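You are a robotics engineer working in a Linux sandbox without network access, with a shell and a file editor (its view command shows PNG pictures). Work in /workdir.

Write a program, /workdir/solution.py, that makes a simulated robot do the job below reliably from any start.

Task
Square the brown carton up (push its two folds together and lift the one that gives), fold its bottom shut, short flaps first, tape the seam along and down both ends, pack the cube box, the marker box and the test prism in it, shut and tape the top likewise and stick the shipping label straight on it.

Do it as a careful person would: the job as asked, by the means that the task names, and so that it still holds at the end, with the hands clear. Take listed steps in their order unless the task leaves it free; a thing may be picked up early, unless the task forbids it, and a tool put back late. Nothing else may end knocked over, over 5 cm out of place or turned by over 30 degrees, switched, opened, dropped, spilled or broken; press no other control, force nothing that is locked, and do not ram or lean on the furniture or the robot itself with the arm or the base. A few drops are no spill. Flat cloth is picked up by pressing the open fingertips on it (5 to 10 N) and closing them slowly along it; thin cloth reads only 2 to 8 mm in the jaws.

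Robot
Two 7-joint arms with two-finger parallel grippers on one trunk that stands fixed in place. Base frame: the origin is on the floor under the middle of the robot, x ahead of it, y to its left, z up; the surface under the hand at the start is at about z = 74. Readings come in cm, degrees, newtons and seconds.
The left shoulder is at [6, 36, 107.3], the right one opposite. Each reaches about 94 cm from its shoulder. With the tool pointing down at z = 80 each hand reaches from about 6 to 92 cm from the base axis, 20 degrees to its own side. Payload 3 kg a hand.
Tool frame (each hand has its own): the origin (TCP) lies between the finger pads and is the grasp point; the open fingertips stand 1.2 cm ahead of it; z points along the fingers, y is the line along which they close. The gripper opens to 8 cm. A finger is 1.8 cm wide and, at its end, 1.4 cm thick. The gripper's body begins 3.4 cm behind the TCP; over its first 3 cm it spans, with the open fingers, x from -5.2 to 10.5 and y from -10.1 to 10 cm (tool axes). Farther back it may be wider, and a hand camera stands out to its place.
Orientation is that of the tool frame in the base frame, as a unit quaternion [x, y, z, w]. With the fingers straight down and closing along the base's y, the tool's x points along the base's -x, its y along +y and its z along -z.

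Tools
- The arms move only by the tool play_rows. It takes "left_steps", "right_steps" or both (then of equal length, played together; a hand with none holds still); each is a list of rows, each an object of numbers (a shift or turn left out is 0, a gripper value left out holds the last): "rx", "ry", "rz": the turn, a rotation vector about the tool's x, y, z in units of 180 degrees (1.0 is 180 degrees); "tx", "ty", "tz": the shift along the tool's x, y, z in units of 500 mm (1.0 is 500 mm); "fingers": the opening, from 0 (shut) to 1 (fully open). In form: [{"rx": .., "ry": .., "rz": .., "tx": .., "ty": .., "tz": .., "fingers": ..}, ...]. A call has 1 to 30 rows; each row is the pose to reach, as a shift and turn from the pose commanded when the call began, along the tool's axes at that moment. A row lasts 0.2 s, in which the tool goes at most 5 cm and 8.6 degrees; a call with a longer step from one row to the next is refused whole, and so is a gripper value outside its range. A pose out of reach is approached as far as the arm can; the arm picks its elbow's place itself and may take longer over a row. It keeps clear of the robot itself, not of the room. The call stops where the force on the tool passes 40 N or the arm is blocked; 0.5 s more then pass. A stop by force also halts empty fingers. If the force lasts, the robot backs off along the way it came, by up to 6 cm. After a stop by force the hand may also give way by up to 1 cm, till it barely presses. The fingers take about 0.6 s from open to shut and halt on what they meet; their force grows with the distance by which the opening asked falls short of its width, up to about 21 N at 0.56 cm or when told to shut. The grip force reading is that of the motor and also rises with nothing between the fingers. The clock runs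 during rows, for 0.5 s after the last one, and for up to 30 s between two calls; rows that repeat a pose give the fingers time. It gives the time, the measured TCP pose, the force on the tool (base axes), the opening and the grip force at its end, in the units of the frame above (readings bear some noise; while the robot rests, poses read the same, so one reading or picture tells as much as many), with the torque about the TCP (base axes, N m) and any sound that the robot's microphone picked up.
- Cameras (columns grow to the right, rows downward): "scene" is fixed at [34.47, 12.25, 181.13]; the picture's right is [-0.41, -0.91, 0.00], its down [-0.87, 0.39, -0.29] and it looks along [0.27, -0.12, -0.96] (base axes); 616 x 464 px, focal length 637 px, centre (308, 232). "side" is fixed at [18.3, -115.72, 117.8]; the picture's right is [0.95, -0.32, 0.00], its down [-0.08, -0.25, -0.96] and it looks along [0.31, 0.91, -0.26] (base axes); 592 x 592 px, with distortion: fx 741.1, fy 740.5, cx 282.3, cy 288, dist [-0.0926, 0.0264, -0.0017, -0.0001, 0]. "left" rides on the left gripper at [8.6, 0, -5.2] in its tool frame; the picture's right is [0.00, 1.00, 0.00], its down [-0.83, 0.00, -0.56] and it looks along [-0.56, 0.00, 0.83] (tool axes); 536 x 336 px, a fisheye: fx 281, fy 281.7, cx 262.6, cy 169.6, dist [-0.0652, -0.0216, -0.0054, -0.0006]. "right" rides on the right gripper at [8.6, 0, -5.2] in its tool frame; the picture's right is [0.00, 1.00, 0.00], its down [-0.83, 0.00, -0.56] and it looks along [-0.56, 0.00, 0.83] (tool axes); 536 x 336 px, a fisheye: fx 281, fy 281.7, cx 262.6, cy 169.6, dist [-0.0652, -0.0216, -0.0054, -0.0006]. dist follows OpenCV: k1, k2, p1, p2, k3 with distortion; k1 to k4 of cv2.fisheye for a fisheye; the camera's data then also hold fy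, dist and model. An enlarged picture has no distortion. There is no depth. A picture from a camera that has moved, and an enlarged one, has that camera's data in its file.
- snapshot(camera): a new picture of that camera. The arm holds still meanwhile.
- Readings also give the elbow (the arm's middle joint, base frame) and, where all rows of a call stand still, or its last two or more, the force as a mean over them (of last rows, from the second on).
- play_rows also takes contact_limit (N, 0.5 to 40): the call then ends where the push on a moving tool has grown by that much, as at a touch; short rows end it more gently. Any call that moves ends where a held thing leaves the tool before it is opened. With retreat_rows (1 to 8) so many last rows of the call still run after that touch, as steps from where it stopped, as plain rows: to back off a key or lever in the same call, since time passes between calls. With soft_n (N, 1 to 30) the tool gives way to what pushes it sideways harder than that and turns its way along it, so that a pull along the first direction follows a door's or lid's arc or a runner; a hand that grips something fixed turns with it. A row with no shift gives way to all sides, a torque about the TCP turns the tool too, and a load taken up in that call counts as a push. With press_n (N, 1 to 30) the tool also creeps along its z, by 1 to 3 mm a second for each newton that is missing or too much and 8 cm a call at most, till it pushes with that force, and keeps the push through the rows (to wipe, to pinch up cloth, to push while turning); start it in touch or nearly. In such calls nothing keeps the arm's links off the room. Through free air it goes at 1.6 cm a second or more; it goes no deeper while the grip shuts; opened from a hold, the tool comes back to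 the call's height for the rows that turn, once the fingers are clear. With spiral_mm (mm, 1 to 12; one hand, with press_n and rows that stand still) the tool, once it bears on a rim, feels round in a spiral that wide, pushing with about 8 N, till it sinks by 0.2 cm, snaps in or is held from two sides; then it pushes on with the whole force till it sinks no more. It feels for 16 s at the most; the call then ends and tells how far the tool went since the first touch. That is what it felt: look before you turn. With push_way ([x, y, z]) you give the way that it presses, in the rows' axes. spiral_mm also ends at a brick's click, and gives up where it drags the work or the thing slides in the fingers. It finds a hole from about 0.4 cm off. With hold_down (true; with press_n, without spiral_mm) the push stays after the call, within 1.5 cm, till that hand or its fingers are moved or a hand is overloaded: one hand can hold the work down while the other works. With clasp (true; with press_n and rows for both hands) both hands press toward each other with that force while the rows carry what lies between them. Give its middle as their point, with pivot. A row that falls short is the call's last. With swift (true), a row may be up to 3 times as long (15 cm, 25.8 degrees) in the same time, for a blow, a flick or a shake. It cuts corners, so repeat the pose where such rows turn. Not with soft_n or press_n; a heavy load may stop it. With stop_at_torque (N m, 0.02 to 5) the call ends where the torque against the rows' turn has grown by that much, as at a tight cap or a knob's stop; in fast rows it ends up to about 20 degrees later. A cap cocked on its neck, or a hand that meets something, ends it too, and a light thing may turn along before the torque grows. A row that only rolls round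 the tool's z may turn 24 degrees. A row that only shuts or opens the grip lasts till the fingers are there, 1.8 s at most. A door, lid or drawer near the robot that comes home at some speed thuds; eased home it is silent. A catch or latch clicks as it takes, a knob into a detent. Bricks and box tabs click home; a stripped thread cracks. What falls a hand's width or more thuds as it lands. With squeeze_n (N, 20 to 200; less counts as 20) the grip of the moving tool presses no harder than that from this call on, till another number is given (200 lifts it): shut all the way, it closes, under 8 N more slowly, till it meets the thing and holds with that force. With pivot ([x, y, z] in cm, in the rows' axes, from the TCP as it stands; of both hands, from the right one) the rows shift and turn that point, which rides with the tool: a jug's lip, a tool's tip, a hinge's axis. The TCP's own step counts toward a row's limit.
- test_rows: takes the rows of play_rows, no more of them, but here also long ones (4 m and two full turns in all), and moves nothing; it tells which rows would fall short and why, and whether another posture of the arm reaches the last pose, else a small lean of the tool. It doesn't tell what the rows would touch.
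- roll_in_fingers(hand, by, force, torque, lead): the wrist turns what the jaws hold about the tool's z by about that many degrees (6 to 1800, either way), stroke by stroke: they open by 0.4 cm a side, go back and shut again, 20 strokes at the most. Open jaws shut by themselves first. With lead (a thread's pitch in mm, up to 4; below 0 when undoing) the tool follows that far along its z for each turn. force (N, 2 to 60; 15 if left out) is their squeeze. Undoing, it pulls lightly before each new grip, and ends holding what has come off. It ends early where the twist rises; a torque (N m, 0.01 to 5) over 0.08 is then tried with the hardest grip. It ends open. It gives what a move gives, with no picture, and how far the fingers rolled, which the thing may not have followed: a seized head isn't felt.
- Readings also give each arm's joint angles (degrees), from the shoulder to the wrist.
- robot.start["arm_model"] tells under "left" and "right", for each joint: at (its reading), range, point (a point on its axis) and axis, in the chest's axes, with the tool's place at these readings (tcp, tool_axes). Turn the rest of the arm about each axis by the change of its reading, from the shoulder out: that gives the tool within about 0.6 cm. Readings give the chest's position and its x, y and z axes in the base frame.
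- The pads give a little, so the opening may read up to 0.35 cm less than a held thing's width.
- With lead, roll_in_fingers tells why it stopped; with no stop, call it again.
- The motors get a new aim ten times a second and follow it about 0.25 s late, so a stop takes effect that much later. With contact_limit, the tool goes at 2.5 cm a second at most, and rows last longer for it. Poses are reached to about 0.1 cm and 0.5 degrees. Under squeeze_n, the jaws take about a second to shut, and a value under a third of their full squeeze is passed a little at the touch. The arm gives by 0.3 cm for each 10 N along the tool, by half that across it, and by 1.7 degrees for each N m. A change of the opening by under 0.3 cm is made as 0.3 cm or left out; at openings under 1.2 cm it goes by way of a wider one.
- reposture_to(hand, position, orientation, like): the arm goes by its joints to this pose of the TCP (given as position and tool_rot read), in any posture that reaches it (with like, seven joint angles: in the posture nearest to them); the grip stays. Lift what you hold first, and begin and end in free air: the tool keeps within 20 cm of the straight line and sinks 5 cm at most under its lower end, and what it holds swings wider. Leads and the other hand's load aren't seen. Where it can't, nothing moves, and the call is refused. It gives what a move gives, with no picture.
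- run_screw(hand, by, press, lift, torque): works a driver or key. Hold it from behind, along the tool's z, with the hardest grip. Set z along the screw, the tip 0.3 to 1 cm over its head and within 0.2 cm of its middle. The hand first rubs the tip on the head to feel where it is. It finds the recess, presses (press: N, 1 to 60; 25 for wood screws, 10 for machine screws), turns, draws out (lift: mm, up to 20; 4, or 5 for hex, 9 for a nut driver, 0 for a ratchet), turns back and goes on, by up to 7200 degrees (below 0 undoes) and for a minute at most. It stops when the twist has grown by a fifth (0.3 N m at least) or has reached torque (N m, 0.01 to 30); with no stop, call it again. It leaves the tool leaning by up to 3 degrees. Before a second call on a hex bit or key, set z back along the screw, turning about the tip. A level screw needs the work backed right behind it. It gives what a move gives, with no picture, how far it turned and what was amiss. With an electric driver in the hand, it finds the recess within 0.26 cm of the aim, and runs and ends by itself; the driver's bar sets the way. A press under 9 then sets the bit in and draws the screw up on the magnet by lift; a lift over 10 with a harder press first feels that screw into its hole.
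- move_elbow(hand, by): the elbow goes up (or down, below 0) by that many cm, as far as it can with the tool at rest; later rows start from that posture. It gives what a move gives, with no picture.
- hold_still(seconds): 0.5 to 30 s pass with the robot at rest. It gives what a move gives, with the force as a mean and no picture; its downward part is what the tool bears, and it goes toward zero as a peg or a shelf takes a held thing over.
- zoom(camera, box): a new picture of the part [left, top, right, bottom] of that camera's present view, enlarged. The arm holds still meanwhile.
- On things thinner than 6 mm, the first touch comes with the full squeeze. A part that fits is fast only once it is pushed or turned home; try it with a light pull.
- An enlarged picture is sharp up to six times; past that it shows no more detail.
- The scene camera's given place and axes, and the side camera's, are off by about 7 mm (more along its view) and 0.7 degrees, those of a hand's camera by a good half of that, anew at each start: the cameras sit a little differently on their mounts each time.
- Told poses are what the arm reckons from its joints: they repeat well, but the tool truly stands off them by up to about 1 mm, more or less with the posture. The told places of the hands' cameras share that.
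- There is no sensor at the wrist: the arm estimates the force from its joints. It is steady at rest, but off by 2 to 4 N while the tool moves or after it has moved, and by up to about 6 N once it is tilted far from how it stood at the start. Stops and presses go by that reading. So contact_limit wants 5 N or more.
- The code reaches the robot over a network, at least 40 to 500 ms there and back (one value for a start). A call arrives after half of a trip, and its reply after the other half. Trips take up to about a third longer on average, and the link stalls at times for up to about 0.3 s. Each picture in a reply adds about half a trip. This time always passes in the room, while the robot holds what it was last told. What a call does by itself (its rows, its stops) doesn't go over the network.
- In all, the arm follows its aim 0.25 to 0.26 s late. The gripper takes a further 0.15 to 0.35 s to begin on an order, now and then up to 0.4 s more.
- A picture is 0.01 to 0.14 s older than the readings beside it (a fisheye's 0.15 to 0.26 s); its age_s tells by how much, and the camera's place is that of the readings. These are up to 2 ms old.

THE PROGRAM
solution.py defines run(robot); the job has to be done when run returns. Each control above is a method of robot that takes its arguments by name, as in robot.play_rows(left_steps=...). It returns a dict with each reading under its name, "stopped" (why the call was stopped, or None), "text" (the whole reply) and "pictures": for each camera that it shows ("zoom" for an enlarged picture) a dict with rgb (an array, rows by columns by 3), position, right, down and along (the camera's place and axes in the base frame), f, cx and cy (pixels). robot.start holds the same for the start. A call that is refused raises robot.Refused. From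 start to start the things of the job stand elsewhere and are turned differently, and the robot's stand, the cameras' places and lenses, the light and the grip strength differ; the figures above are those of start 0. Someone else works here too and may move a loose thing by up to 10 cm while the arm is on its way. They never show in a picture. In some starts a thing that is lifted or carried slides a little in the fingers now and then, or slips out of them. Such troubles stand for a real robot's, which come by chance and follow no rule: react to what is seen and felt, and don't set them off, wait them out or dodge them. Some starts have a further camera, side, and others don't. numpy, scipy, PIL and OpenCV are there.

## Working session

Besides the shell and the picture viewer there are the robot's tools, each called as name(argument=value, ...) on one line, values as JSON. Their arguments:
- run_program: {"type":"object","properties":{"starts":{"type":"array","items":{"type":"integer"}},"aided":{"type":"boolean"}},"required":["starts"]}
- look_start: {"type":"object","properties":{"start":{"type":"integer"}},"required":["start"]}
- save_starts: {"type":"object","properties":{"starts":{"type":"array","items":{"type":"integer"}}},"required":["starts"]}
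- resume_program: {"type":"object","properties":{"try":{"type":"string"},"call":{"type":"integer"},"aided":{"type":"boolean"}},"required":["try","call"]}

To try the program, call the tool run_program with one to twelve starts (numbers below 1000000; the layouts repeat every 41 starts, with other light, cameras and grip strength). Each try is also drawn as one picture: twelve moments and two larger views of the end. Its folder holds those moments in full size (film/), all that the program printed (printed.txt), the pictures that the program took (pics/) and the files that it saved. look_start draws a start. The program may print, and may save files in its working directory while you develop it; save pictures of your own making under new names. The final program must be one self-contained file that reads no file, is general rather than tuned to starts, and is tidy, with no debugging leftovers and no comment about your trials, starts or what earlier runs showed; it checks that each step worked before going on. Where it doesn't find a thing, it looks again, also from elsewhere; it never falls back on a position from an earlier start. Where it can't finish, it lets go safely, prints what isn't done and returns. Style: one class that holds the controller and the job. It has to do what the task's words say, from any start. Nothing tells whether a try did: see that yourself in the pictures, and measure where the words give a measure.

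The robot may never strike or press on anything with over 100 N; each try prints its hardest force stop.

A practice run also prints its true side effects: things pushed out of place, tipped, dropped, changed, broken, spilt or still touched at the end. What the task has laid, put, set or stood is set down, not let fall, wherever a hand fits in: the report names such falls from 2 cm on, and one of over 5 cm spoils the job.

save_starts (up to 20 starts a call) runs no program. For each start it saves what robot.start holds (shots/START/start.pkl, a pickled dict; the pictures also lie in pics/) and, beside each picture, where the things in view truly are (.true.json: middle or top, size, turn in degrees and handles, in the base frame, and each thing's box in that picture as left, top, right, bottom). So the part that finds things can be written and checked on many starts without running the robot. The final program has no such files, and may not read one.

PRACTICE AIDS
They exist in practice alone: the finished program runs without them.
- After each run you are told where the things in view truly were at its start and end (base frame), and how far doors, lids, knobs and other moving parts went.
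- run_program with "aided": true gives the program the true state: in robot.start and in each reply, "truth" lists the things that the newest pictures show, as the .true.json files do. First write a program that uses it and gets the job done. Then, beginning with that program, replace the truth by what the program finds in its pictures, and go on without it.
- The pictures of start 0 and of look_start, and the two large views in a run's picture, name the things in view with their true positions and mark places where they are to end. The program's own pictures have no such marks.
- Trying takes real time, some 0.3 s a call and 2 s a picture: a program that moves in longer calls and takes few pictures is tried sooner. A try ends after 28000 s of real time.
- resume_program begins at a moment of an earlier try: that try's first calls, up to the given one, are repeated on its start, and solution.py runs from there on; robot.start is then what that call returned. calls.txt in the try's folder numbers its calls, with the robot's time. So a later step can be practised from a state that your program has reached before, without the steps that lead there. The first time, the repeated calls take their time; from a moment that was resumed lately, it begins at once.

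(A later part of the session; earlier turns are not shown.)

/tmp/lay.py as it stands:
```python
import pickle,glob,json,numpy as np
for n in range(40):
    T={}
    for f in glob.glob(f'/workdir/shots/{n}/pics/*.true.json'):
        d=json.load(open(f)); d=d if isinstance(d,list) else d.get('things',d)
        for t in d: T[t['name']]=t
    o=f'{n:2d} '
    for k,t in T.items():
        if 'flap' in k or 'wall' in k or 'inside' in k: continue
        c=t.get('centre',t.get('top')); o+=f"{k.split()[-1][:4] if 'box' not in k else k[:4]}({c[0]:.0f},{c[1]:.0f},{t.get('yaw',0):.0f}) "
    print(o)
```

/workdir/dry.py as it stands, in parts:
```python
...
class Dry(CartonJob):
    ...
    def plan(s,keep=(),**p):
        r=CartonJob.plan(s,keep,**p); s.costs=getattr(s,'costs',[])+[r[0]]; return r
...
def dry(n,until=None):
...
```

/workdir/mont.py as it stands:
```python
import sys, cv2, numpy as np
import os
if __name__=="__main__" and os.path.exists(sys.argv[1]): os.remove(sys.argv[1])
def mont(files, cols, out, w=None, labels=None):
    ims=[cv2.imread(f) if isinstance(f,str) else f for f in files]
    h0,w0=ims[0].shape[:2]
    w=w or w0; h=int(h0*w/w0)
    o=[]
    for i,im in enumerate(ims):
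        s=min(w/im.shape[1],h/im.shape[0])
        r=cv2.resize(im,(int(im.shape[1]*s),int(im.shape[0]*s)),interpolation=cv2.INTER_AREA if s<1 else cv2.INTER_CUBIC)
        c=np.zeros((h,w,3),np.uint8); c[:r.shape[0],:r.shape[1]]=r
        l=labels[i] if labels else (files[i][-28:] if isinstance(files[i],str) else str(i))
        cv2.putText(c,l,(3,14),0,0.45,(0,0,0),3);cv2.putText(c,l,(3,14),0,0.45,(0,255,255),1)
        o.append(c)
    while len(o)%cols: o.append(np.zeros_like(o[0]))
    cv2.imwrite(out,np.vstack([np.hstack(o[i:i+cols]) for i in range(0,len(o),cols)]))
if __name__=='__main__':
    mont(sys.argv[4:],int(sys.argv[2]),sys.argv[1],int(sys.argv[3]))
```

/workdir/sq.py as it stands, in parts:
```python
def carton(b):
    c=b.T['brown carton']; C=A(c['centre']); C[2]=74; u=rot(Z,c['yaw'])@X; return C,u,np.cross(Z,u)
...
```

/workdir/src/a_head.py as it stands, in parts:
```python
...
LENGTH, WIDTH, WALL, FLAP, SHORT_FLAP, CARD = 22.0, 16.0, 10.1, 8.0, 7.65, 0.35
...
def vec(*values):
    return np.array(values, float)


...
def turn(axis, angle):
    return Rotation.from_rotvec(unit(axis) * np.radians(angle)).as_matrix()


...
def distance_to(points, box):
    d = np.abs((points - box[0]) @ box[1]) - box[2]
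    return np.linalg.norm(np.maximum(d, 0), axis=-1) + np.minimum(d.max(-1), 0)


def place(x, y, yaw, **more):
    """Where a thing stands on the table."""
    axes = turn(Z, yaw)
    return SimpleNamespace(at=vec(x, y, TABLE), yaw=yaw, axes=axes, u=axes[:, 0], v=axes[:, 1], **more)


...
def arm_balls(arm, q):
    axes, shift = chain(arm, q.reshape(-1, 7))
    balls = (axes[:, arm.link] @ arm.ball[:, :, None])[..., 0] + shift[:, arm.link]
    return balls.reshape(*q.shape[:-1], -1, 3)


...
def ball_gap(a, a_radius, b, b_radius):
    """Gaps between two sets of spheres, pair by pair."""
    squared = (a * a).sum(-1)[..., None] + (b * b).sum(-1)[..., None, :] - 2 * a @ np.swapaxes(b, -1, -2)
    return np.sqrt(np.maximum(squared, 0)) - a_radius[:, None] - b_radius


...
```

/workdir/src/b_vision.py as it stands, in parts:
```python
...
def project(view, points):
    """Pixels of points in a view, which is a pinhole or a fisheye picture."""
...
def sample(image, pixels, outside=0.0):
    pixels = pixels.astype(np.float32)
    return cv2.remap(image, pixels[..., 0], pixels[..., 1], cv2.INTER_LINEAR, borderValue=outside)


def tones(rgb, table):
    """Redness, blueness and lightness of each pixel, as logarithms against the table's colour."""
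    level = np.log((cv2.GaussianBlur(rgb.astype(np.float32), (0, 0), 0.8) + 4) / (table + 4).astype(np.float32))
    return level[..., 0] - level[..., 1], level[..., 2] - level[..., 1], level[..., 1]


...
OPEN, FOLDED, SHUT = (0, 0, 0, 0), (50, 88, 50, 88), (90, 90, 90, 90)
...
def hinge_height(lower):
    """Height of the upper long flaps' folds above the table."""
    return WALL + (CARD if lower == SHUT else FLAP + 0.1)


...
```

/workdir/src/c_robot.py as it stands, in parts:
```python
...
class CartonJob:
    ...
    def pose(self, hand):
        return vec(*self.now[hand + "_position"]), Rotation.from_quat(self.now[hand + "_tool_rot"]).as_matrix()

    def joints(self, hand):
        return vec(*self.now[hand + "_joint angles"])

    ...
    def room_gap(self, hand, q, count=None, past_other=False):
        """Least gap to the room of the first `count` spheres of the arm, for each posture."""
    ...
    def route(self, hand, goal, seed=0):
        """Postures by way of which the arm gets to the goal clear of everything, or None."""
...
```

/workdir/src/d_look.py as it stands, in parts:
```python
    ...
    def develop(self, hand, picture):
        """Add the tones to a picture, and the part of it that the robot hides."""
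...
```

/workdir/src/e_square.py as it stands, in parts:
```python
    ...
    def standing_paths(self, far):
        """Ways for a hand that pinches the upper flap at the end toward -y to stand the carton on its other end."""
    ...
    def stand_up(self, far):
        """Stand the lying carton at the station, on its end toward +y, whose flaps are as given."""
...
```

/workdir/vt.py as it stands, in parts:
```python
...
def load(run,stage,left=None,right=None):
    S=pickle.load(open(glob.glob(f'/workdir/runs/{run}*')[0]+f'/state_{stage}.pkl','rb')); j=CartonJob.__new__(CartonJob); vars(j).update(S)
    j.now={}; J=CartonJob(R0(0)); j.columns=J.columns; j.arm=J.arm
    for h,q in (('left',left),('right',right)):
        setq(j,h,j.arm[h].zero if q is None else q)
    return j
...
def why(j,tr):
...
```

```bash
cd /workdir; cat v/d0.txt v/d1.txt | cut -c1-330 | sort -n; cat tab.json | head -c 1800
```

```text
0 xe 39.333333333333336 st [ 54.33 -13.  ] legs 148 cpu 28 
1 xe 52.333333333333336 st [ 62.83 -13.  ] legs 121 cpu 24 tape:lay_tape cost 60 | pack:stow_item cost 1915 | pack:FAIL the arms have no posture for the next move in pack>pack_item>pack_item>attempt | tape2:lay_tape cost 59 | label:take_label left ball23 test prism -1
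2 xe 30.666666666666657 st [ 50.17 -13.  ] legs 157 cpu 35 turn:clasp cost 32
3 xe 44.33333333333333 st [ 57.83 -13.  ] legs 15 cpu 3 stand:FAIL an arm finds no clear way in <lambda>>stand_up>attempt>pinch_and_stand
4 xe 38.66666666666666 st [ 53.67 -13.  ] legs 148 cpu 32 tape:lay_tape cost 23
5 xe 39.0 st [ 54. -13.] legs 150 cpu 33 square:open_walls left ball24 feeder -1 | tape:lay_tape cost 24 | pack:take_item left ball20 feeder -1 | pack:grip left ball20 feeder -1 | pack:withdraw left ball20 feeder -1 | tape2:play left ball20 feeder -0
6 xe 49.0 st [ 61. -13.] legs 125 cpu 36 tape:lay_tape cost 62 | tape:FAIL the arms have no posture for the next move in tape>attempt>lay_tape>prepare | tape2:lay_tape cost 48
7 xe 49.33333333333333 st [ 61.33 -13.  ] legs 141 cpu 39 tape:lay_tape cost 53 | tape2:lay_tape cost 51
8 xe 38.33333333333333 st [ 53.33 -13.  ] legs 145 cpu 25 tape:lay_tape cost 22
9 xe 39.666666666666664 st [ 54.67 -13.  ] legs 149 cpu 39 
10 xe 44.0 st [ 57.5 -13. ] legs 148 cpu 28 tape:lay_tape cost 42 | pack:withdraw left ball31 feeder -1 | tape2:lay_tape cost 30
11 xe 40.666666666666664 st [ 54.17 -13.  ] legs 153 cpu 31 tape:lay_tape cost 23 | pack:take_item left ball28 feeder -1 | pack:grip left ball23 feeder -0 | pack:withdraw left ball29 feeder -2
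12 xe 48.333333333333336 st [ 60.33 -13.  ] legs 14 cpu 4 stand:FAIL an arm finds no clear way in <lambda>>stand_up>attempt>pinch_and_stand
13 xe 43.666666666666664 st [ 57.17 -13.  ] legs 151 cpu 27 tape:lay_tape cost 45 | pack:withdraw left ball31 feeder -1 | tape2:lay_tape cost 29
14 xe 49.0 st [ 61. -13.] legs 14 cpu 4 stand:FAIL an arm finds no clear way in <lambda>>stand_up>attempt>pinch_and_stand
15 xe 38.666666666666664 st [ 53.67 -13.  ] legs 140 cpu 26 tape:lay_tape cost 23 | pack:take_item left ball23 feeder -0 | pack:grip left ball23 feeder -0 | pack:withdraw left ball23 feeder -0
16 xe 39.333333333333336 st [ 54.33 -13.  ] legs 149 cpu 29 
17 xe 49.0 st [ 61. -13.] legs 15 cpu 4 stand:FAIL an arm finds no clear way in <lambda>>stand_up>attempt>pinch_and_stand
18 xe 39.333333333333336 st [ 54.33 -13.  ] legs 146 cpu 24 tape:lay_tape cost 27 | pack:take_item left ball20 feeder -3 | pack:grip left ball20 feeder -3 | pack:withdraw left ball20 feeder -3
19 xe 38.99999999999999 st [ 54. -13.] legs 150 cpu 25 pack:take_item left ball28 feeder -2 | pack:take_item left ball23 feeder -3 | pack:grip left ball23 feeder -3 | pack:withdraw left ball23 feeder -3
20 xe 39.00000000000001 st [ 54. -13.] legs 152 cpu 36 pack:take_item left ball23 feeder -1 | pack:grip left ball23 feeder -1 | pack:withdraw left ball23 feeder -1
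21 xe 39.333333333333336 st [ 54.33 -13.  ] legs 15 cpu 5 stand:FAIL an arm finds no clear way in <lambda>>stand_up>attempt>pinch_and_stand
22 xe 44.0 st [ 57.5 -15. ] legs 149 cpu 32 tape:lay_tape cost 44 | tape2:lay_tape cost 34 | label:look_at_feeder cost 10000 | label:FAIL the arms have no posture for the next move in put_label_on>attempt>take_label>look_at_feeder
23 xe 39.333333333333336 st [ 54.33 -13.  ] legs 150 cpu 33 tape:lay_tape cost 25
24 xe 37.66666666666667 st [ 54.17 -13.  ] legs 144 cpu 30 square:open_walls left ball28 marker box -0 | tape:lay_tape cost 26
25 xe 48.666666666666664 st [ 60.67 -13.  ] legs 145 cpu 33 tape:lay_tape cost 35 | tape2:lay_tape cost 43
26 xe 46.0 st [ 59.5 -13. ] legs 150 cpu 25 tape:lay_tape cost 33 | tape2:lay_tape cost 31
27 xe 44.0 st [ 57.5 -13. ] legs 153 cpu 24 tape:lay_tape cost 41 | tape2:lay_tape cost 30
28 xe 38.666666666666664 st [ 53.67 -13.  ] legs 148 cpu 28 tape:lay_tape cost 23
29 xe 43.33333333333333 st [ 56.83 -13.  ] legs 16 cpu 4 stand:FAIL an arm finds no clear way in <lambda>>stand_up>attempt>pinch_and_stand
30 xe 44.333333333333336 st [ 57.83 -17.  ] legs 6 cpu 1 room:drag_flat cost 10001 | room:FAIL the arms have no posture for the next move in make_room>attempt>drag_flat>prepare
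31 xe 39.33333333333334 st [ 54.33 -13.  ] legs 28 cpu 5 stand:FAIL an arm finds no clear way in <lambda>>stand_up>attempt>pinch_and_stand
32 xe 50.00000000000001 st [ 62. -13.] legs 104 cpu 26 tape:lay_tape cost 62 | tape:FAIL the arms have no posture for the next move in tape>attempt>lay_tape>prepare | pack:take_item left ball28 feeder -2 | pack:take_item left ball23 feeder -2 | pack:grip left ball23 feeder -2 | pack:withdraw left ball23 feeder -2 | pack:stow_ite
33 xe 38.666666666666664 st [ 53.67 -13.  ] legs 149 cpu 24 tape:lay_tape cost 23
34 xe 31.666666666666668 st [ 51.17 -13.  ] legs 154 cpu 34 turn:clasp cost 26
35 xe 45.0 st [ 58.5 -13. ] legs 12 cpu 3 stand:FAIL an arm finds no clear way in <lambda>>stand_up>attempt>pinch_and_stand
36 xe 36.99999999999999 st [ 53.5 -13. ] legs 148 cpu 35 pack:take_item left ball23 feeder -0 | pack:grip left ball23 feeder -0 | pack:withdraw left ball23 feeder -0
37 xe 40.333333333333336 st [ 55.33 -13.  ] legs 156 cpu 23 tape:lay_tape cost 23
38 xe 43.0 st [ 56.5 -13. ] legs 16 cpu 5 stand:FAIL an arm finds no clear way in <lambda>>stand_up>attempt>pinch_and_stand
39 xe 35.99999999999999 st [ 54. -13.] legs 145 cpu 33 tape:lay_tape cost 24 | tape2:play left ball20 feeder -1
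{"0": [39.333333333333336, 51.999999999999986, -70.66666666666667, 78.16352754040261, -9.23168418691616, -9.064449960176585], "1": [52.333333333333336, 47.333333333333336, -74.66666666666667, 91.28677597434678, -8.11491012040864, -0.6250178477198639], "2": [30.666666666666657, 46.66666666666666, -76.66666666666667, 71.95318423227835, -16.961684771961018, -1.2441945773421343], "3": [44.33333333333333, 51.66666666666667, -71.66666666666667, 93.30026733184894, -1.0692507574727979, -0.8540871653741315], "4": [38.66666666666666, 47.33333333333334, -77.0, 84.98217108298331, -22.770227851482765, 4.80894760235312], "5": [39.0, 46.33333333333334, -77.0, 85.47068953130709, -6.330263161029843, -1.994907432380643], "6": [49.0, 46.333333333333336, -76.0, 93.63897626018587, -15.896886694896358, -3.975233779545693], "7": [49.33333333333333, 47.00000000000001, -77.66666666666666, 94.92932923613608, -22.503262543209527, -0.6521112605386749], "8": [38.33333333333333, 47.0, -76.66666666666667, 88.72685835184238, -17.03791739039968, 1.3808080589101142], "9": [39.666666666666664, 52.33333333333334, -70.66666666666667, 88.02627691568749, -8.619734187167046, -2.4650255675082837], "10": [44.0, 47.0, -77.0, 92.47418908324434, -18.4105024938684, 0.49128189552585555], "11": [40.666666666666664, 47.33333333333333, -75.66666666666667, 77.21512003885772, -10.712044390565145, -6.021739144368786], "12": [48.333333333333336, 56.33333333333334, -66.99999999999999, 98.27642060997805, -8.979546737968505, 0.2476037155675184], "13": [43.666666666666664, 46.33333333333332, -74.66666666666667, 84.37000942902833, -6.601156863413303, 0.6857434522727724], "14": [49.0, 51.666666666666664, -71.0, 99.29669436466205, -11.617187329401078, -0.155108654924472], "15": [38.666666666666664, 46.666666666666664, -77.3333333
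```

```bash
cd /workdir; cat > t2.py <<'EOF'
from vt import *
for run in ('066_start4','066_start16','066_start8'):
    V=pickle.load(open(f'runs/{run}/views.pkl','rb'))
    S=pickle.load(open(f'runs/{run}/state_long.pkl','rb'))
    j=load(run,'long')
    idx=[i for i,v in enumerate(V) if v[1] in('tape','tape2') and v[3].get('model')=='fisheye']
    for i in idx:
        n,st,h,p,r,T=V[i][:6]
        if len(V[i])>6: continue
        pos=np.array(r[h+'_position'])
        if not (abs(pos[2]-109.5)<1.5 or abs(pos[2]-101.8)<1.5) : continue
        j.now=r; view=j.develop(h,p)
        Rm=j.pose(h)[1]
        print(run,n,st,h,pos, T.get('brown carton',{}).get('centre'),T.get('brown carton',{}).get('yaw'))
EOF
OMP_NUM_THREADS=1 python t2.py; grep -n "saw\|bare" runs/066_start4/log.txt | tail -12 | cut -c1-200
```

```text
066_start4 209 tape left [ 50.4   -0.92 109.56] [47.2, -15.8, 87.1] -70.0
066_start4 212 tape right [ 55.98 -26.01 109.6 ] [47.2, -15.8, 87.1] -70.0
066_start4 267 tape left [ 50.82  -1.2  109.52] [48.2, -16.2, 87.1] -68.0
066_start4 270 tape right [ 57.45 -26.14 109.56] [48.2, -16.2, 87.1] -68.0
066_start4 327 tape left [ 51.19  -1.53 109.57] [49.0, -16.6, 87.1] -66.0
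066_start4 330 tape right [ 58.58 -26.12 109.63] [49.0, -16.6, 87.1] -66.0
066_start16 200 tape left [ 48.26  -0.03 109.52] [46.1, -15.1, 87.1] -66.0
066_start16 203 tape right [ 55.86 -24.67 109.57] [46.1, -15.1, 87.1] -66.0
066_start16 260 tape left [ 48.68  -0.11 109.53] [46.8, -15.2, 87.1] -64.0
066_start16 263 tape right [ 56.68 -24.59 109.53] [46.8, -15.2, 87.1] -64.0
066_start16 522 tape2 left [ 47.9   -2.51 101.81] [59.5, -12.4, 79.2] -73.0
066_start16 525 tape2 right [ 52.   -27.9  101.82] [59.5, -12.4, 79.2] -73.0
066_start8 231 tape left [ 47.57  -0.11 109.56] [45.6, -15.0, 87.1] -64.0
066_start8 234 tape right [ 55.31 -24.7  109.54] [45.6, -15.0, 87.1] -64.0
066_start8 258 tape left [ 47.5   -0.14 109.59] [45.6, -15.0, 87.1] -64.0
066_start8 261 tape right [ 55.49 -24.69 109.59] [45.6, -15.0, 87.1] -64.0
94:## saw [ 55.2 -14. ] y-41.1 o81.9 f[ 0.  0.  0. -0.] s0.90 | C[49.1, -19.5, 87.1] y-40 t90 I[54.4, -13.3, 91.6] w[80.9] b0,0,-2,-0 t1,-,-,-0 
107:## saw [ 55.2 -13.9] y-42.3 o84.1 f[-43.   1. -46.  -3.] s0.88 | C[49.2, -19.5, 87.1] y-42 t90 I[54.7, -13.4, 91.6] w[84.2] b-46,0,-46,-0 t0,-,-,-0 
124:## saw [ 55.8 -14.6] y-44.0 o89.7 f[-42.  90. -44.  -2.] s0.84 | C[50.1, -20.7, 87.1] y-44 t90 I[55.7, -14.7, 91.6] w[89.6] b-46,89,-46,-0 t0,-,-,-0 
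139:## saw [ 55.  -13.4] y-42.5 o88.7 f[-42.  90. -44.  91.] s0.87 | C[49.3, -19.5, 87.1] y-42 t90 I[54.8, -13.4, 91.6] w[88.6] b-46,89,-46,87 t0,-,-,-0 
154:## saw [ 55.  -13.1] y-43.4 o89.5 f[45. 88. 45. 88.] s0.97 | C[49.4, -19.1, 87.1] y-43 t90 I[55.0, -13.1, 91.6] w[88.8] b44,89,44,88 t1,-,-,-0 
166:## saw [ 54.5 -13.1] y-69.6 o88.9 f[43. 89. 45. 88.] s0.92 | C[46.8, -15.9, 87.1] y-69 t90 I[54.5, -13.1, 91.6] w[88.7] b44,88,44,88 t1,0,-,-0 
228:## saw [ 54.9 -13.1] y-70.0 o89.0 f[87. 90. 90. 90.] s0.94 | C[47.2, -15.8, 87.1] y-70 t90 I[54.8, -12.9, 91.6] w[88.7] b90,90,90,90 t0,0,-,-0 
239:## bare 1
300:## saw [ 55.8 -13.2] y-67.6 o89.1 f[87. 90. 90. 90.] s0.92 | C[48.2, -16.2, 87.1] y-68 t90 I[55.8, -13.1, 91.6] w[88.7] b90,90,90,90 t0,0,-,-0 
311:## bare 1
373:## saw [ 56.5 -13.3] y-65.6 o89.1 f[87. 90. 89. 90.] s0.93 | C[49.0, -16.6, 87.1] y-66 t90 I[56.4, -13.2, 91.6] w[88.8] b90,90,90,90 t0,0,-,-0 
384:## bare 1
```

```bash
cd /workdir; cat > t2.py <<'EOF'
from vt import *
ims=[]
for run in ('066_start4','066_start16','066_start8'):
    V=pickle.load(open(f'runs/{run}/views.pkl','rb'))
    j=load(run,'long')
    idx=[i for i,v in enumerate(V) if v[1] in('tape','tape2') and v[3].get('model')=='fisheye']
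    for i in idx:
        n,st,h,p,r,T=V[i][:6]
        if len(V[i])>6: continue
        pos=np.array(r[h+'_position'])
        if not (abs(pos[2]-109.5)<1.5 or abs(pos[2]-101.8)<1.5) : continue
        j.now=r; view=j.develop(h,p)
        yaw=T['brown carton']['yaw']; I=T.get('inside',{}).get('top') or [0,0,0]
        c=place(*(vec(*T['brown carton']['centre'])+ (1 if st=='tape' else -1)*8.17*turn(Z,yaw)[:,1])[:2],yaw)
        top=c.at+Z*(hinge_height(OPEN if st=='tape' else SHUT)+CARD)
        out=c.u*(-1 if h=='left' else 1)
        spots=[top+out*a for a in np.arange(0,10.5,2)]+[top+out*(LENGTH/2+CARD)-Z*d for d in (1.3,3.3,7)]
        px=project(view,np.array([[s+c.v*v for v in (-.8,0,.8,-6,-5,5,6)] for s in spots]))
        o=''
        for t in (view.tones[1],view.tones[0]-view.tones[1]):
            b=sample(t,px); o+=str(np.abs(np.median(b[:,3:],1)-np.median(b[:,:3],1)))
        print(run[4:],n,h[0],o)
EOF
OMP_NUM_THREADS=1 python t2.py
```

```text
start4 209 l [0.26 0.23 0.23 0.2  0.12 0.01 0.15 0.09 0.01][0.43 0.41 0.4  0.35 0.26 0.1  0.27 0.21 0.02]
start4 212 r [0.38 0.38 0.38 0.38 0.39 0.41 0.23 0.2  0.02][0.57 0.57 0.59 0.56 0.58 0.6  0.39 0.34 0.05]
start4 267 l [0.26 0.26 0.27 0.21 0.13 0.01 0.14 0.12 0.02][0.44 0.45 0.44 0.38 0.28 0.11 0.26 0.22 0.01]
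start4 270 r [0.33 0.38 0.37 0.37 0.35 0.37 0.24 0.21 0.01][0.51 0.58 0.55 0.54 0.55 0.56 0.38 0.35 0.03]
start4 327 l [0.28 0.27 0.26 0.21 0.14 0.02 0.14 0.09 0.01][0.47 0.46 0.45 0.38 0.29 0.12 0.25 0.19 0.02]
start4 330 r [0.37 0.37 0.38 0.4  0.37 0.37 0.26 0.23 0.06][0.56 0.56 0.56 0.61 0.57 0.56 0.41 0.36 0.08]
start16 200 l [0.27 0.27 0.26 0.24 0.19 0.09 0.17 0.11 0.02][0.45 0.44 0.43 0.41 0.33 0.21 0.29 0.22 0.  ]
start16 203 r [0.36 0.36 0.39 0.38 0.35 0.39 0.23 0.2  0.03][0.55 0.56 0.59 0.58 0.55 0.59 0.39 0.35 0.05]
start16 260 l [0.27 0.27 0.26 0.23 0.19 0.09 0.15 0.1  0.01][0.45 0.44 0.43 0.4  0.34 0.21 0.27 0.2  0.01]
start16 263 r [0.35 0.36 0.38 0.38 0.35 0.38 0.24 0.22 0.06][0.54 0.56 0.58 0.58 0.55 0.59 0.39 0.37 0.12]
start16 522 l [0.15 0.17 0.18 0.2  0.2  0.12 0.15 0.1  0.12][0.28 0.32 0.34 0.36 0.35 0.25 0.28 0.21 0.23]
start16 525 r [0.4  0.38 0.4  0.38 0.38 0.38 0.25 0.19 0.16][0.59 0.58 0.6  0.58 0.58 0.57 0.41 0.33 0.31]
start8 231 l [0.28 0.27 0.27 0.21 0.14 0.01 0.23 0.14 0.  ][0.47 0.45 0.47 0.39 0.29 0.11 0.36 0.28 0.02]
start8 234 r [0.35 0.39 0.38 0.38 0.38 0.39 0.2  0.25 0.2 ][0.54 0.58 0.57 0.58 0.58 0.58 0.33 0.4  0.33]
start8 258 l [0.3  0.27 0.26 0.24 0.15 0.03 0.19 0.16 0.  ][0.48 0.46 0.44 0.39 0.29 0.13 0.3  0.27 0.02]
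start8 261 r [0.38 0.37 0.39 0.39 0.39 0.4  0.18 0.25 0.19][0.57 0.55 0.58 0.6  0.58 0.6  0.3  0.4  0.33]
```

```bash
cd /workdir; sed -i 's/for t in (view.tones\[1\],view.tones\[0\]-view.tones\[1\]):/for t in (view.tones[2],):/' t2.py; cat >> t2.py <<'EOF'
        d=np.array([np.median(sample(t,px)[:,3:],1)-np.median(sample(t,px)[:,:3],1) for t in view.tones])
        print('      ',np.hypot(d[0]-d[1],d[2]))
EOF
OMP_NUM_THREADS=1 python t2.py | head -16
```

```text
start4 209 l [0.07 0.09 0.07 0.06 0.01 0.11 0.05 0.1  0.  ]
       [0.44 0.42 0.41 0.36 0.26 0.14 0.27 0.23 0.01]
start4 212 r [0.13 0.14 0.18 0.17 0.15 0.18 0.03 0.05 0.02]
       [0.59 0.6  0.61 0.59 0.61 0.63 0.38 0.34 0.06]
start4 267 l [0.07 0.09 0.07 0.07 0.02 0.08 0.07 0.08 0.02]
       [0.44 0.46 0.44 0.38 0.28 0.14 0.27 0.24 0.02]
start4 270 r [0.12 0.15 0.16 0.14 0.17 0.17 0.05 0.05 0.  ]
       [0.53 0.6  0.58 0.56 0.57 0.6  0.39 0.35 0.03]
start4 327 l [0.07 0.1  0.09 0.07 0.03 0.08 0.06 0.09 0.01]
       [0.47 0.47 0.45 0.38 0.28 0.15 0.26 0.21 0.03]
start4 330 r [0.15 0.16 0.15 0.16 0.16 0.16 0.04 0.06 0.02]
       [0.59 0.59 0.59 0.64 0.58 0.58 0.42 0.38 0.09]
start16 200 l [0.09 0.09 0.08 0.09 0.05 0.01 0.02 0.07 0.  ]
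       [0.45 0.45 0.43 0.42 0.34 0.2  0.29 0.23 0.01]
start16 203 r [0.13 0.15 0.16 0.15 0.16 0.19 0.03 0.05 0.  ]
       [0.57 0.58 0.61 0.6  0.58 0.63 0.38 0.35 0.05]
```

```bash
cd /workdir; grep -n -B14 -A6 '!!' runs/066_start2/log.txt | cut -c1-250 | sed 's/l\[[^r]*r\[/r[/' ; echo; grep -n -B8 -A4 '!!' runs/066_start8/log.txt | cut -c1-250 | sed 's/l\[[^r]*r\[/r[/'; sed -n 178,184p runs/066_start2/calls.txt | cut -c1-200
```

```text
191-172 play t395 r[ 52.8 -68.9 112.8] F[ 2.4  0.  -5.4] g2.18 q[ 48 -69 -82 132 -16  29 -60]
192-## plan ['left', 'right'] 15.6 [array([  4,   3,  41, 122,   0,  51, -20]), array([  66,  -36,  -71,  133, -125,   -7,   84])]
193-173 repo t398 r[ 52.8 -68.9 112.8] F[ 1.4 -0.1 -5.5] g2.18 q[ 48 -69 -82 132 -16  29 -60]
194-174 repo t401 r[ 60.4 -55.8 120.6] F[ 1.8  0.  -3.7] g2.18 q[ 57 -52 -76 133 -70  11  12]
195-## REFUSED reposture_to right [  66.  -36.  -71.  133. -125.   -7.   84.]: it found no way there; nothing moved
196-## REFUSED reposture_to right [  77.  -44. -103.   98. -106.  -17.   43.]: it found no way there; nothing moved
197-175 repo t403 r[ 50.8 -39.4 119.3] F[ 1.9  2.4 -4.5] g2.18 q[ 38 -46 -61 154 -81 -11  33]
198-176 repo t404 r[ 48.1 -43.3 121.4] F[ 0.8  1.7 -5.2] g2.18 q[  43  -65  -68  151 -111   -4   62]
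199-177 repo t406 r[ 57.9 -31.6 117. ] F[ 3.3  0.8 -5.2] g2.18 q[  66  -36  -70  134 -124   -6   84]
200-## hover lay_tape est [ 49.4 -12.3] y-65 | C[41.8, -15.6, 87.1] y-65 t90 I[49.2, -12.2, 91.6] w[88.1] b43,88,44,88 t1,-,-,-0 
201-## gun lay_tape handle [-0.3 -0.   0. ] centre [9.1 1.7 0.1]
202-## costs [16]
203-180 play t410 r[ 57.9 -31.6 116.9] F[ 2.4  0.7 -4.3] g2.18 q[  66  -36  -71  134 -124   -6   84]
204-181 play t412 r[ 57.9 -31.6 116.9] F[ 2.3  0.7 -4.5] g2.18 q[  66  -36  -71  134 -124   -6   84]
205:## !! 182 the tape gun slipped out of the hand: stopped in row 7 (right hand): the held thing left the tool; the commanded pose is now the measured one
206-## STOPPED 182 in lay_tape: the tape gun slipped out of the hand
207-183 play t416 r[ 59.6 -35.5 108.5] F[2.3 0.7 0. ] g2.50 q[  82  -52  -94  132 -125   -8   81]
208-184 play t418 r[ 59.7 -35.5 108.5] F[2.1 0.3 0. ] g2.50 q[  82  -52  -94  132 -125   -8   81]
209-185 repo t420 r[ 59.7 -35.6 108.5] F[ 1.6  0.6 -0.5] g2.50 q[  82  -52  -94  131 -125   -8   81]
210-186 repo t422 r[ 55.3 -46.  121.6] F[4.6 0.1 0.2] g2.50 q[ 46 -51 -53 142 -62  32  13]
211-187 repo t424 r[ 35.3 -35.9 115. ] F[ 1.5 -1.   0.8] g2.50 q[ 14 -55 -14 152  -5  77 -52]

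271-241 play t571 r[ 60.2 -68.   77.2] F[ 0.2 -2.2  1.3] g2.18 q[  98  -57 -135  113  -74   17 -167]
272-242 play t578 r[ 76.  -48.2  91.9] F[ 0.5 -2.2 -4.7] g2.18 q[ 125  -59 -124   80  -17   65  -93]
273-243 play t584 r[ 65.6 -51.3 112.7] F[ 2.6 -4.2 -5.4] g2.18 q[ 73 -49 -82 134  15   3 -70]
274-## plan ['left', 'right'] 18.8 [array([  9,   7,  34, 118,  -3,  52, -21]), array([-102,   32,  101,  124, -135,   -9,   97])]
275-244 repo t587 r[ 65.7 -51.3 112.8] F[ 2.9 -3.8 -4.8] g2.18 q[ 73 -49 -82 134  15   3 -70]
276-245 repo t588 r[ 62.5 -51.9 130.1] F[ 0.9 -4.7 -4.6] g2.18 q[ 51 -39 -59 133  -4   2 -49]
277-246 repo t590 r[ 61.7 -45.  136.5] F[ 0.9 -5.4 -4.6] g2.18 q[ 29 -28 -37 132 -24   0 -28]
278-247 repo t592 r[ 67.3 -32.8 120.8] F[ 1.6 -3.4 -4.2] g2.18 q[-15  -8  10 129 -62  -3  15]
279:## !! 248 the tape gun slipped out of the hand: stopped (right hand): the held thing left the tool; the commanded pose is now the measured one
280-## costs [19]
281-## STOPPED 248 in lay_tape: the tape gun slipped out of the hand
282-249 play t596 r[ 67.5 -30.7 112.3] F[ 1.6 -4.2 -0.4] g2.52 q[-27   0  22 124 -92  -6  49]
283-250 repo t598 r[ 67.5 -30.7 112.3] F[ 1.9 -3.9  0.3] g2.52 q[-27   0  22 124 -92  -6  49]
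178 406.1 s snapshot
179 406.2 s snapshot
180 410.1 s play_rows
181 411.7 s play_rows
182 414.0 s play_rows
183 415.6 s play_rows
184 417.6 s play_rows
```

```bash
cd /workdir; grep -l "held thing left" runs/*/printed.txt runs/*/log.txt 2>/dev/null | head -30; ls runs | tail -30; cat runs/066_start2/printed.txt | cut -c1-220
```

```text
runs/047_start0/printed.txt
runs/049_start0/printed.txt
runs/050_start0/printed.txt
runs/052_start0/printed.txt
runs/059_start0/printed.txt
runs/066_start2/printed.txt
runs/066_start8/printed.txt
runs/047_start0/log.txt
runs/049_start0/log.txt
runs/050_start0/log.txt
runs/052_start0/log.txt
runs/059_start0/log.txt
runs/066_start16/log.txt
runs/066_start2/log.txt
runs/066_start4/log.txt
runs/066_start8/log.txt
041_start34
041_start7
042_start0
043_start0
044_start0
045_start0
046_start0
047_start0
048_start0
049_start0
050_start0
051_start0
052_start0
053_start0
054_start0
055_start0
056_start0
057_start0
058_start0
059_start0
060_start0
061_start0
062_start0
063_start0
064_start0
065_start0
066_start16
066_start2
066_start4
066_start8
tab 24 47 -76 leaf [ 71.7 -17.2] cam [-0.1  0.1 -0.3  0.1 -0.3 -0.4] [ 0.3 -0.2 -0.  -0.3 -0.2 -0.1] carton:[-0.1 -0.1]-0 pe gun:[ 0.5 -0. ]1  label:[-0.1 -0. ]-0 er box:[-0.1 -0. ]-0  prism:[-0.1  0.1]0 be box:[-0.1  0.
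gun lay_tape handle [-0.3 -0.   0. ] centre [9.1 1.7 0.1]
!! 182 the tape gun slipped out of the hand: stopped in row 7 (right hand): the held thing left the tool; the commanded pose is now the measured one
STOPPED 182 in lay_tape: the tape gun slipped out of the hand
FAILED in tape call 200: the tape gun is not to be seen
done: survey 11, room 45, square 64, stand 94, splay 106, short 138, long 152
```

```bash
cd /workdir; cp -r src old/src_067; cat > t2.py <<'EOF'
from dry import *
for n in (3,21,35):
    j=dry(n,'stand'); j.stage='stand'
    try: j.stand_up(OPEN)
    except RuntimeError as e:
        print(n,e,j.carton.at,j.carton.yaw,j.joints('left'),j.joints('right'))
        for ch in j.standing_paths(OPEN):
            c,tr=j.plan(**ch); q=tr['right'][0]
            print('  ',round(c,1),why(j,tr),'goalgap',j.room_gap('right',q[None],past_other=True), 'route',j.route('right',q) is not None)
            b=arm_balls(j.arm['right'],q); r=j.arm['right'].radius
            print('      ',{k:(round(float(np.min([distance_to(b,x)-r for x in bx])),1),int(np.argmin(np.min([distance_to(b,x)-r for x in bx],0)))) for k,bx in j.things.items() if k in('carton','tape gun')}, 'own',ball_gap(b[20:],r[20:],b[:8],r[:8]).min(),[round((distance_to(b[7:],x)-r[7:]).min(),1) for x in j.columns])
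print(j.arm['right'].limits)
EOF
OMP_NUM_THREADS=1 python t2.py
```

```text
3 an arm finds no clear way [65.33 -7.   74.  ] -100.0 [ 28.47 -22.56   4.41 132.24   5.78  63.15 -28.07] [ 15.19 -37.14 -15.17 141.98  -2.65  69.67 -54.91]
   20.2 r[116, 66, -55, 129, 99, -32, 84] margin 1(j6) gap 2.2@1 sp 13 |  goalgap [2.34] route True
       {'tape gun': (51.4, 1), 'carton': (2.8, 27)} own 27.64095858218259 [np.float64(20.0), np.float64(17.5), np.float64(15.7)]
   1.4 r[15, 13, 37, 143, -114, 75, 62] margin 31(j4) gap 9.8@0 sp 15 |  goalgap [2.77] route True
       {'tape gun': (50.1, 24), 'carton': (2.8, 28)} own 26.18063437304685 [np.float64(25.8), np.float64(9.8), np.float64(31.9)]
   52.4 r[135, 89, -74, 140, 83, 12, 110] margin 7(j7) gap -2.5@0 sp 9 |  goalgap [-2.51] route True
       {'tape gun': (52.9, 1), 'carton': (3.6, 27)} own 31.79899649454488 [np.float64(23.2), np.float64(13.7), np.float64(8.7)]
   1.3 r[15, 6, 33, 141, -106, 57, 54] margin 33(j4) gap 10.3@1 sp 16 |  goalgap [-0.25] route False
       {'tape gun': (50.4, 24), 'carton': (3.6, 28)} own 29.30317558565585 [np.float64(26.7), np.float64(10.6), np.float64(31.6)]
21 an arm finds no clear way [60.33 -1.   74.  ] -90.0 [ 31.34 -27.86   4.1  136.8    5.66  63.75 -25.48] [ 13.97 -44.01 -13.93 146.49  -3.25  72.06 -54.05]
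   67.7 r[-50, -69, 122, 140, 84, -27, 103] margin 1(j7) gap -3.1@0 sp 14 |  goalgap [-3.1] route True
       {'tape gun': (45.7, 0), 'carton': (2.8, 27)} own 28.64092419544083 [np.float64(22.7), np.float64(13.0), np.float64(8.7)]
   1.6 r[18, 9, 41, 147, -117, 72, 64] margin 27(j4) gap 8.8@1 sp 17 |  goalgap [2.77] route True
       {'tape gun': (44.6, 1), 'carton': (2.8, 28)} own 26.489493379880486 [np.float64(23.0), np.float64(9.1), np.float64(28.8)]
   21.2 r[120, 45, -53, 140, 82, -33, 86] margin 0(j6) gap 2.4@1 sp 10 |  goalgap [2.8] route True
       {'tape gun': (45.0, 1), 'carton': (3.6, 27)} own 27.27991990841185 [np.float64(24.2), np.float64(14.4), np.float64(14.4)]
   1.6 r[7, 2, 46, 146, -110, 53, 56] margin 28(j4) gap 9.4@1 sp 17 |  goalgap [-0.46] route False
       {'tape gun': (45.3, 1), 'carton': (3.6, 28)} own 29.58614492988442 [np.float64(25.5), np.float64(9.5), np.float64(28.6)]
35 an arm finds no clear way [64.   2.5 74. ] -94.0 [ 30.61 -21.54   2.06 131.41   4.75  62.97 -27.71] [ 13.05 -35.46 -13.41 141.08  -1.13  69.21 -56.28]
   2411.6 r[-23, 82, 81, 142, -164, 119, -160] margin 0(j5) gap 11.8@3 sp 8 |  goalgap [2.77] route True
       {'tape gun': (25.7, 5), 'carton': (2.8, 27)} own 20.966672170665042 [np.float64(20.2), np.float64(13.3), np.float64(32.7)]
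   1.5 r[32, 17, 27, 135, -113, 74, 59] margin 39(j4) gap 11.5@0 sp 14 |  goalgap [2.33] route True
       {'tape gun': (46.2, 1), 'carton': (2.8, 28)} own 26.508604697015898 [np.float64(20.2), np.float64(11.5), np.float64(30.3)]
   59.9 r[-43, -89, 105, 134, 75, 12, 117] margin 0(j7) gap -2.4@0 sp 10 |  goalgap [-2.44] route True
       {'tape gun': (48.6, 0), 'carton': (3.6, 27)} own 31.891528600595848 [np.float64(21.0), np.float64(16.2), np.float64(7.2)]
   1.4 r[39, 11, 16, 134, -104, 56, 51] margin 40(j4) gap 11.8@3 sp 15 |  goalgap [-2.57] route False
       {'tape gun': (45.9, 1), 'carton': (3.6, 28)} own 29.498467316590038 [np.float64(21.0), np.float64(12.0), np.float64(30.0)]
[[-164.  164.]
 [ -99.   99.]
 [-164.  164.]
 [   6.  174.]
 [-164.  164.]
 [ -33.  179.]
 [-209.  119.]]
```

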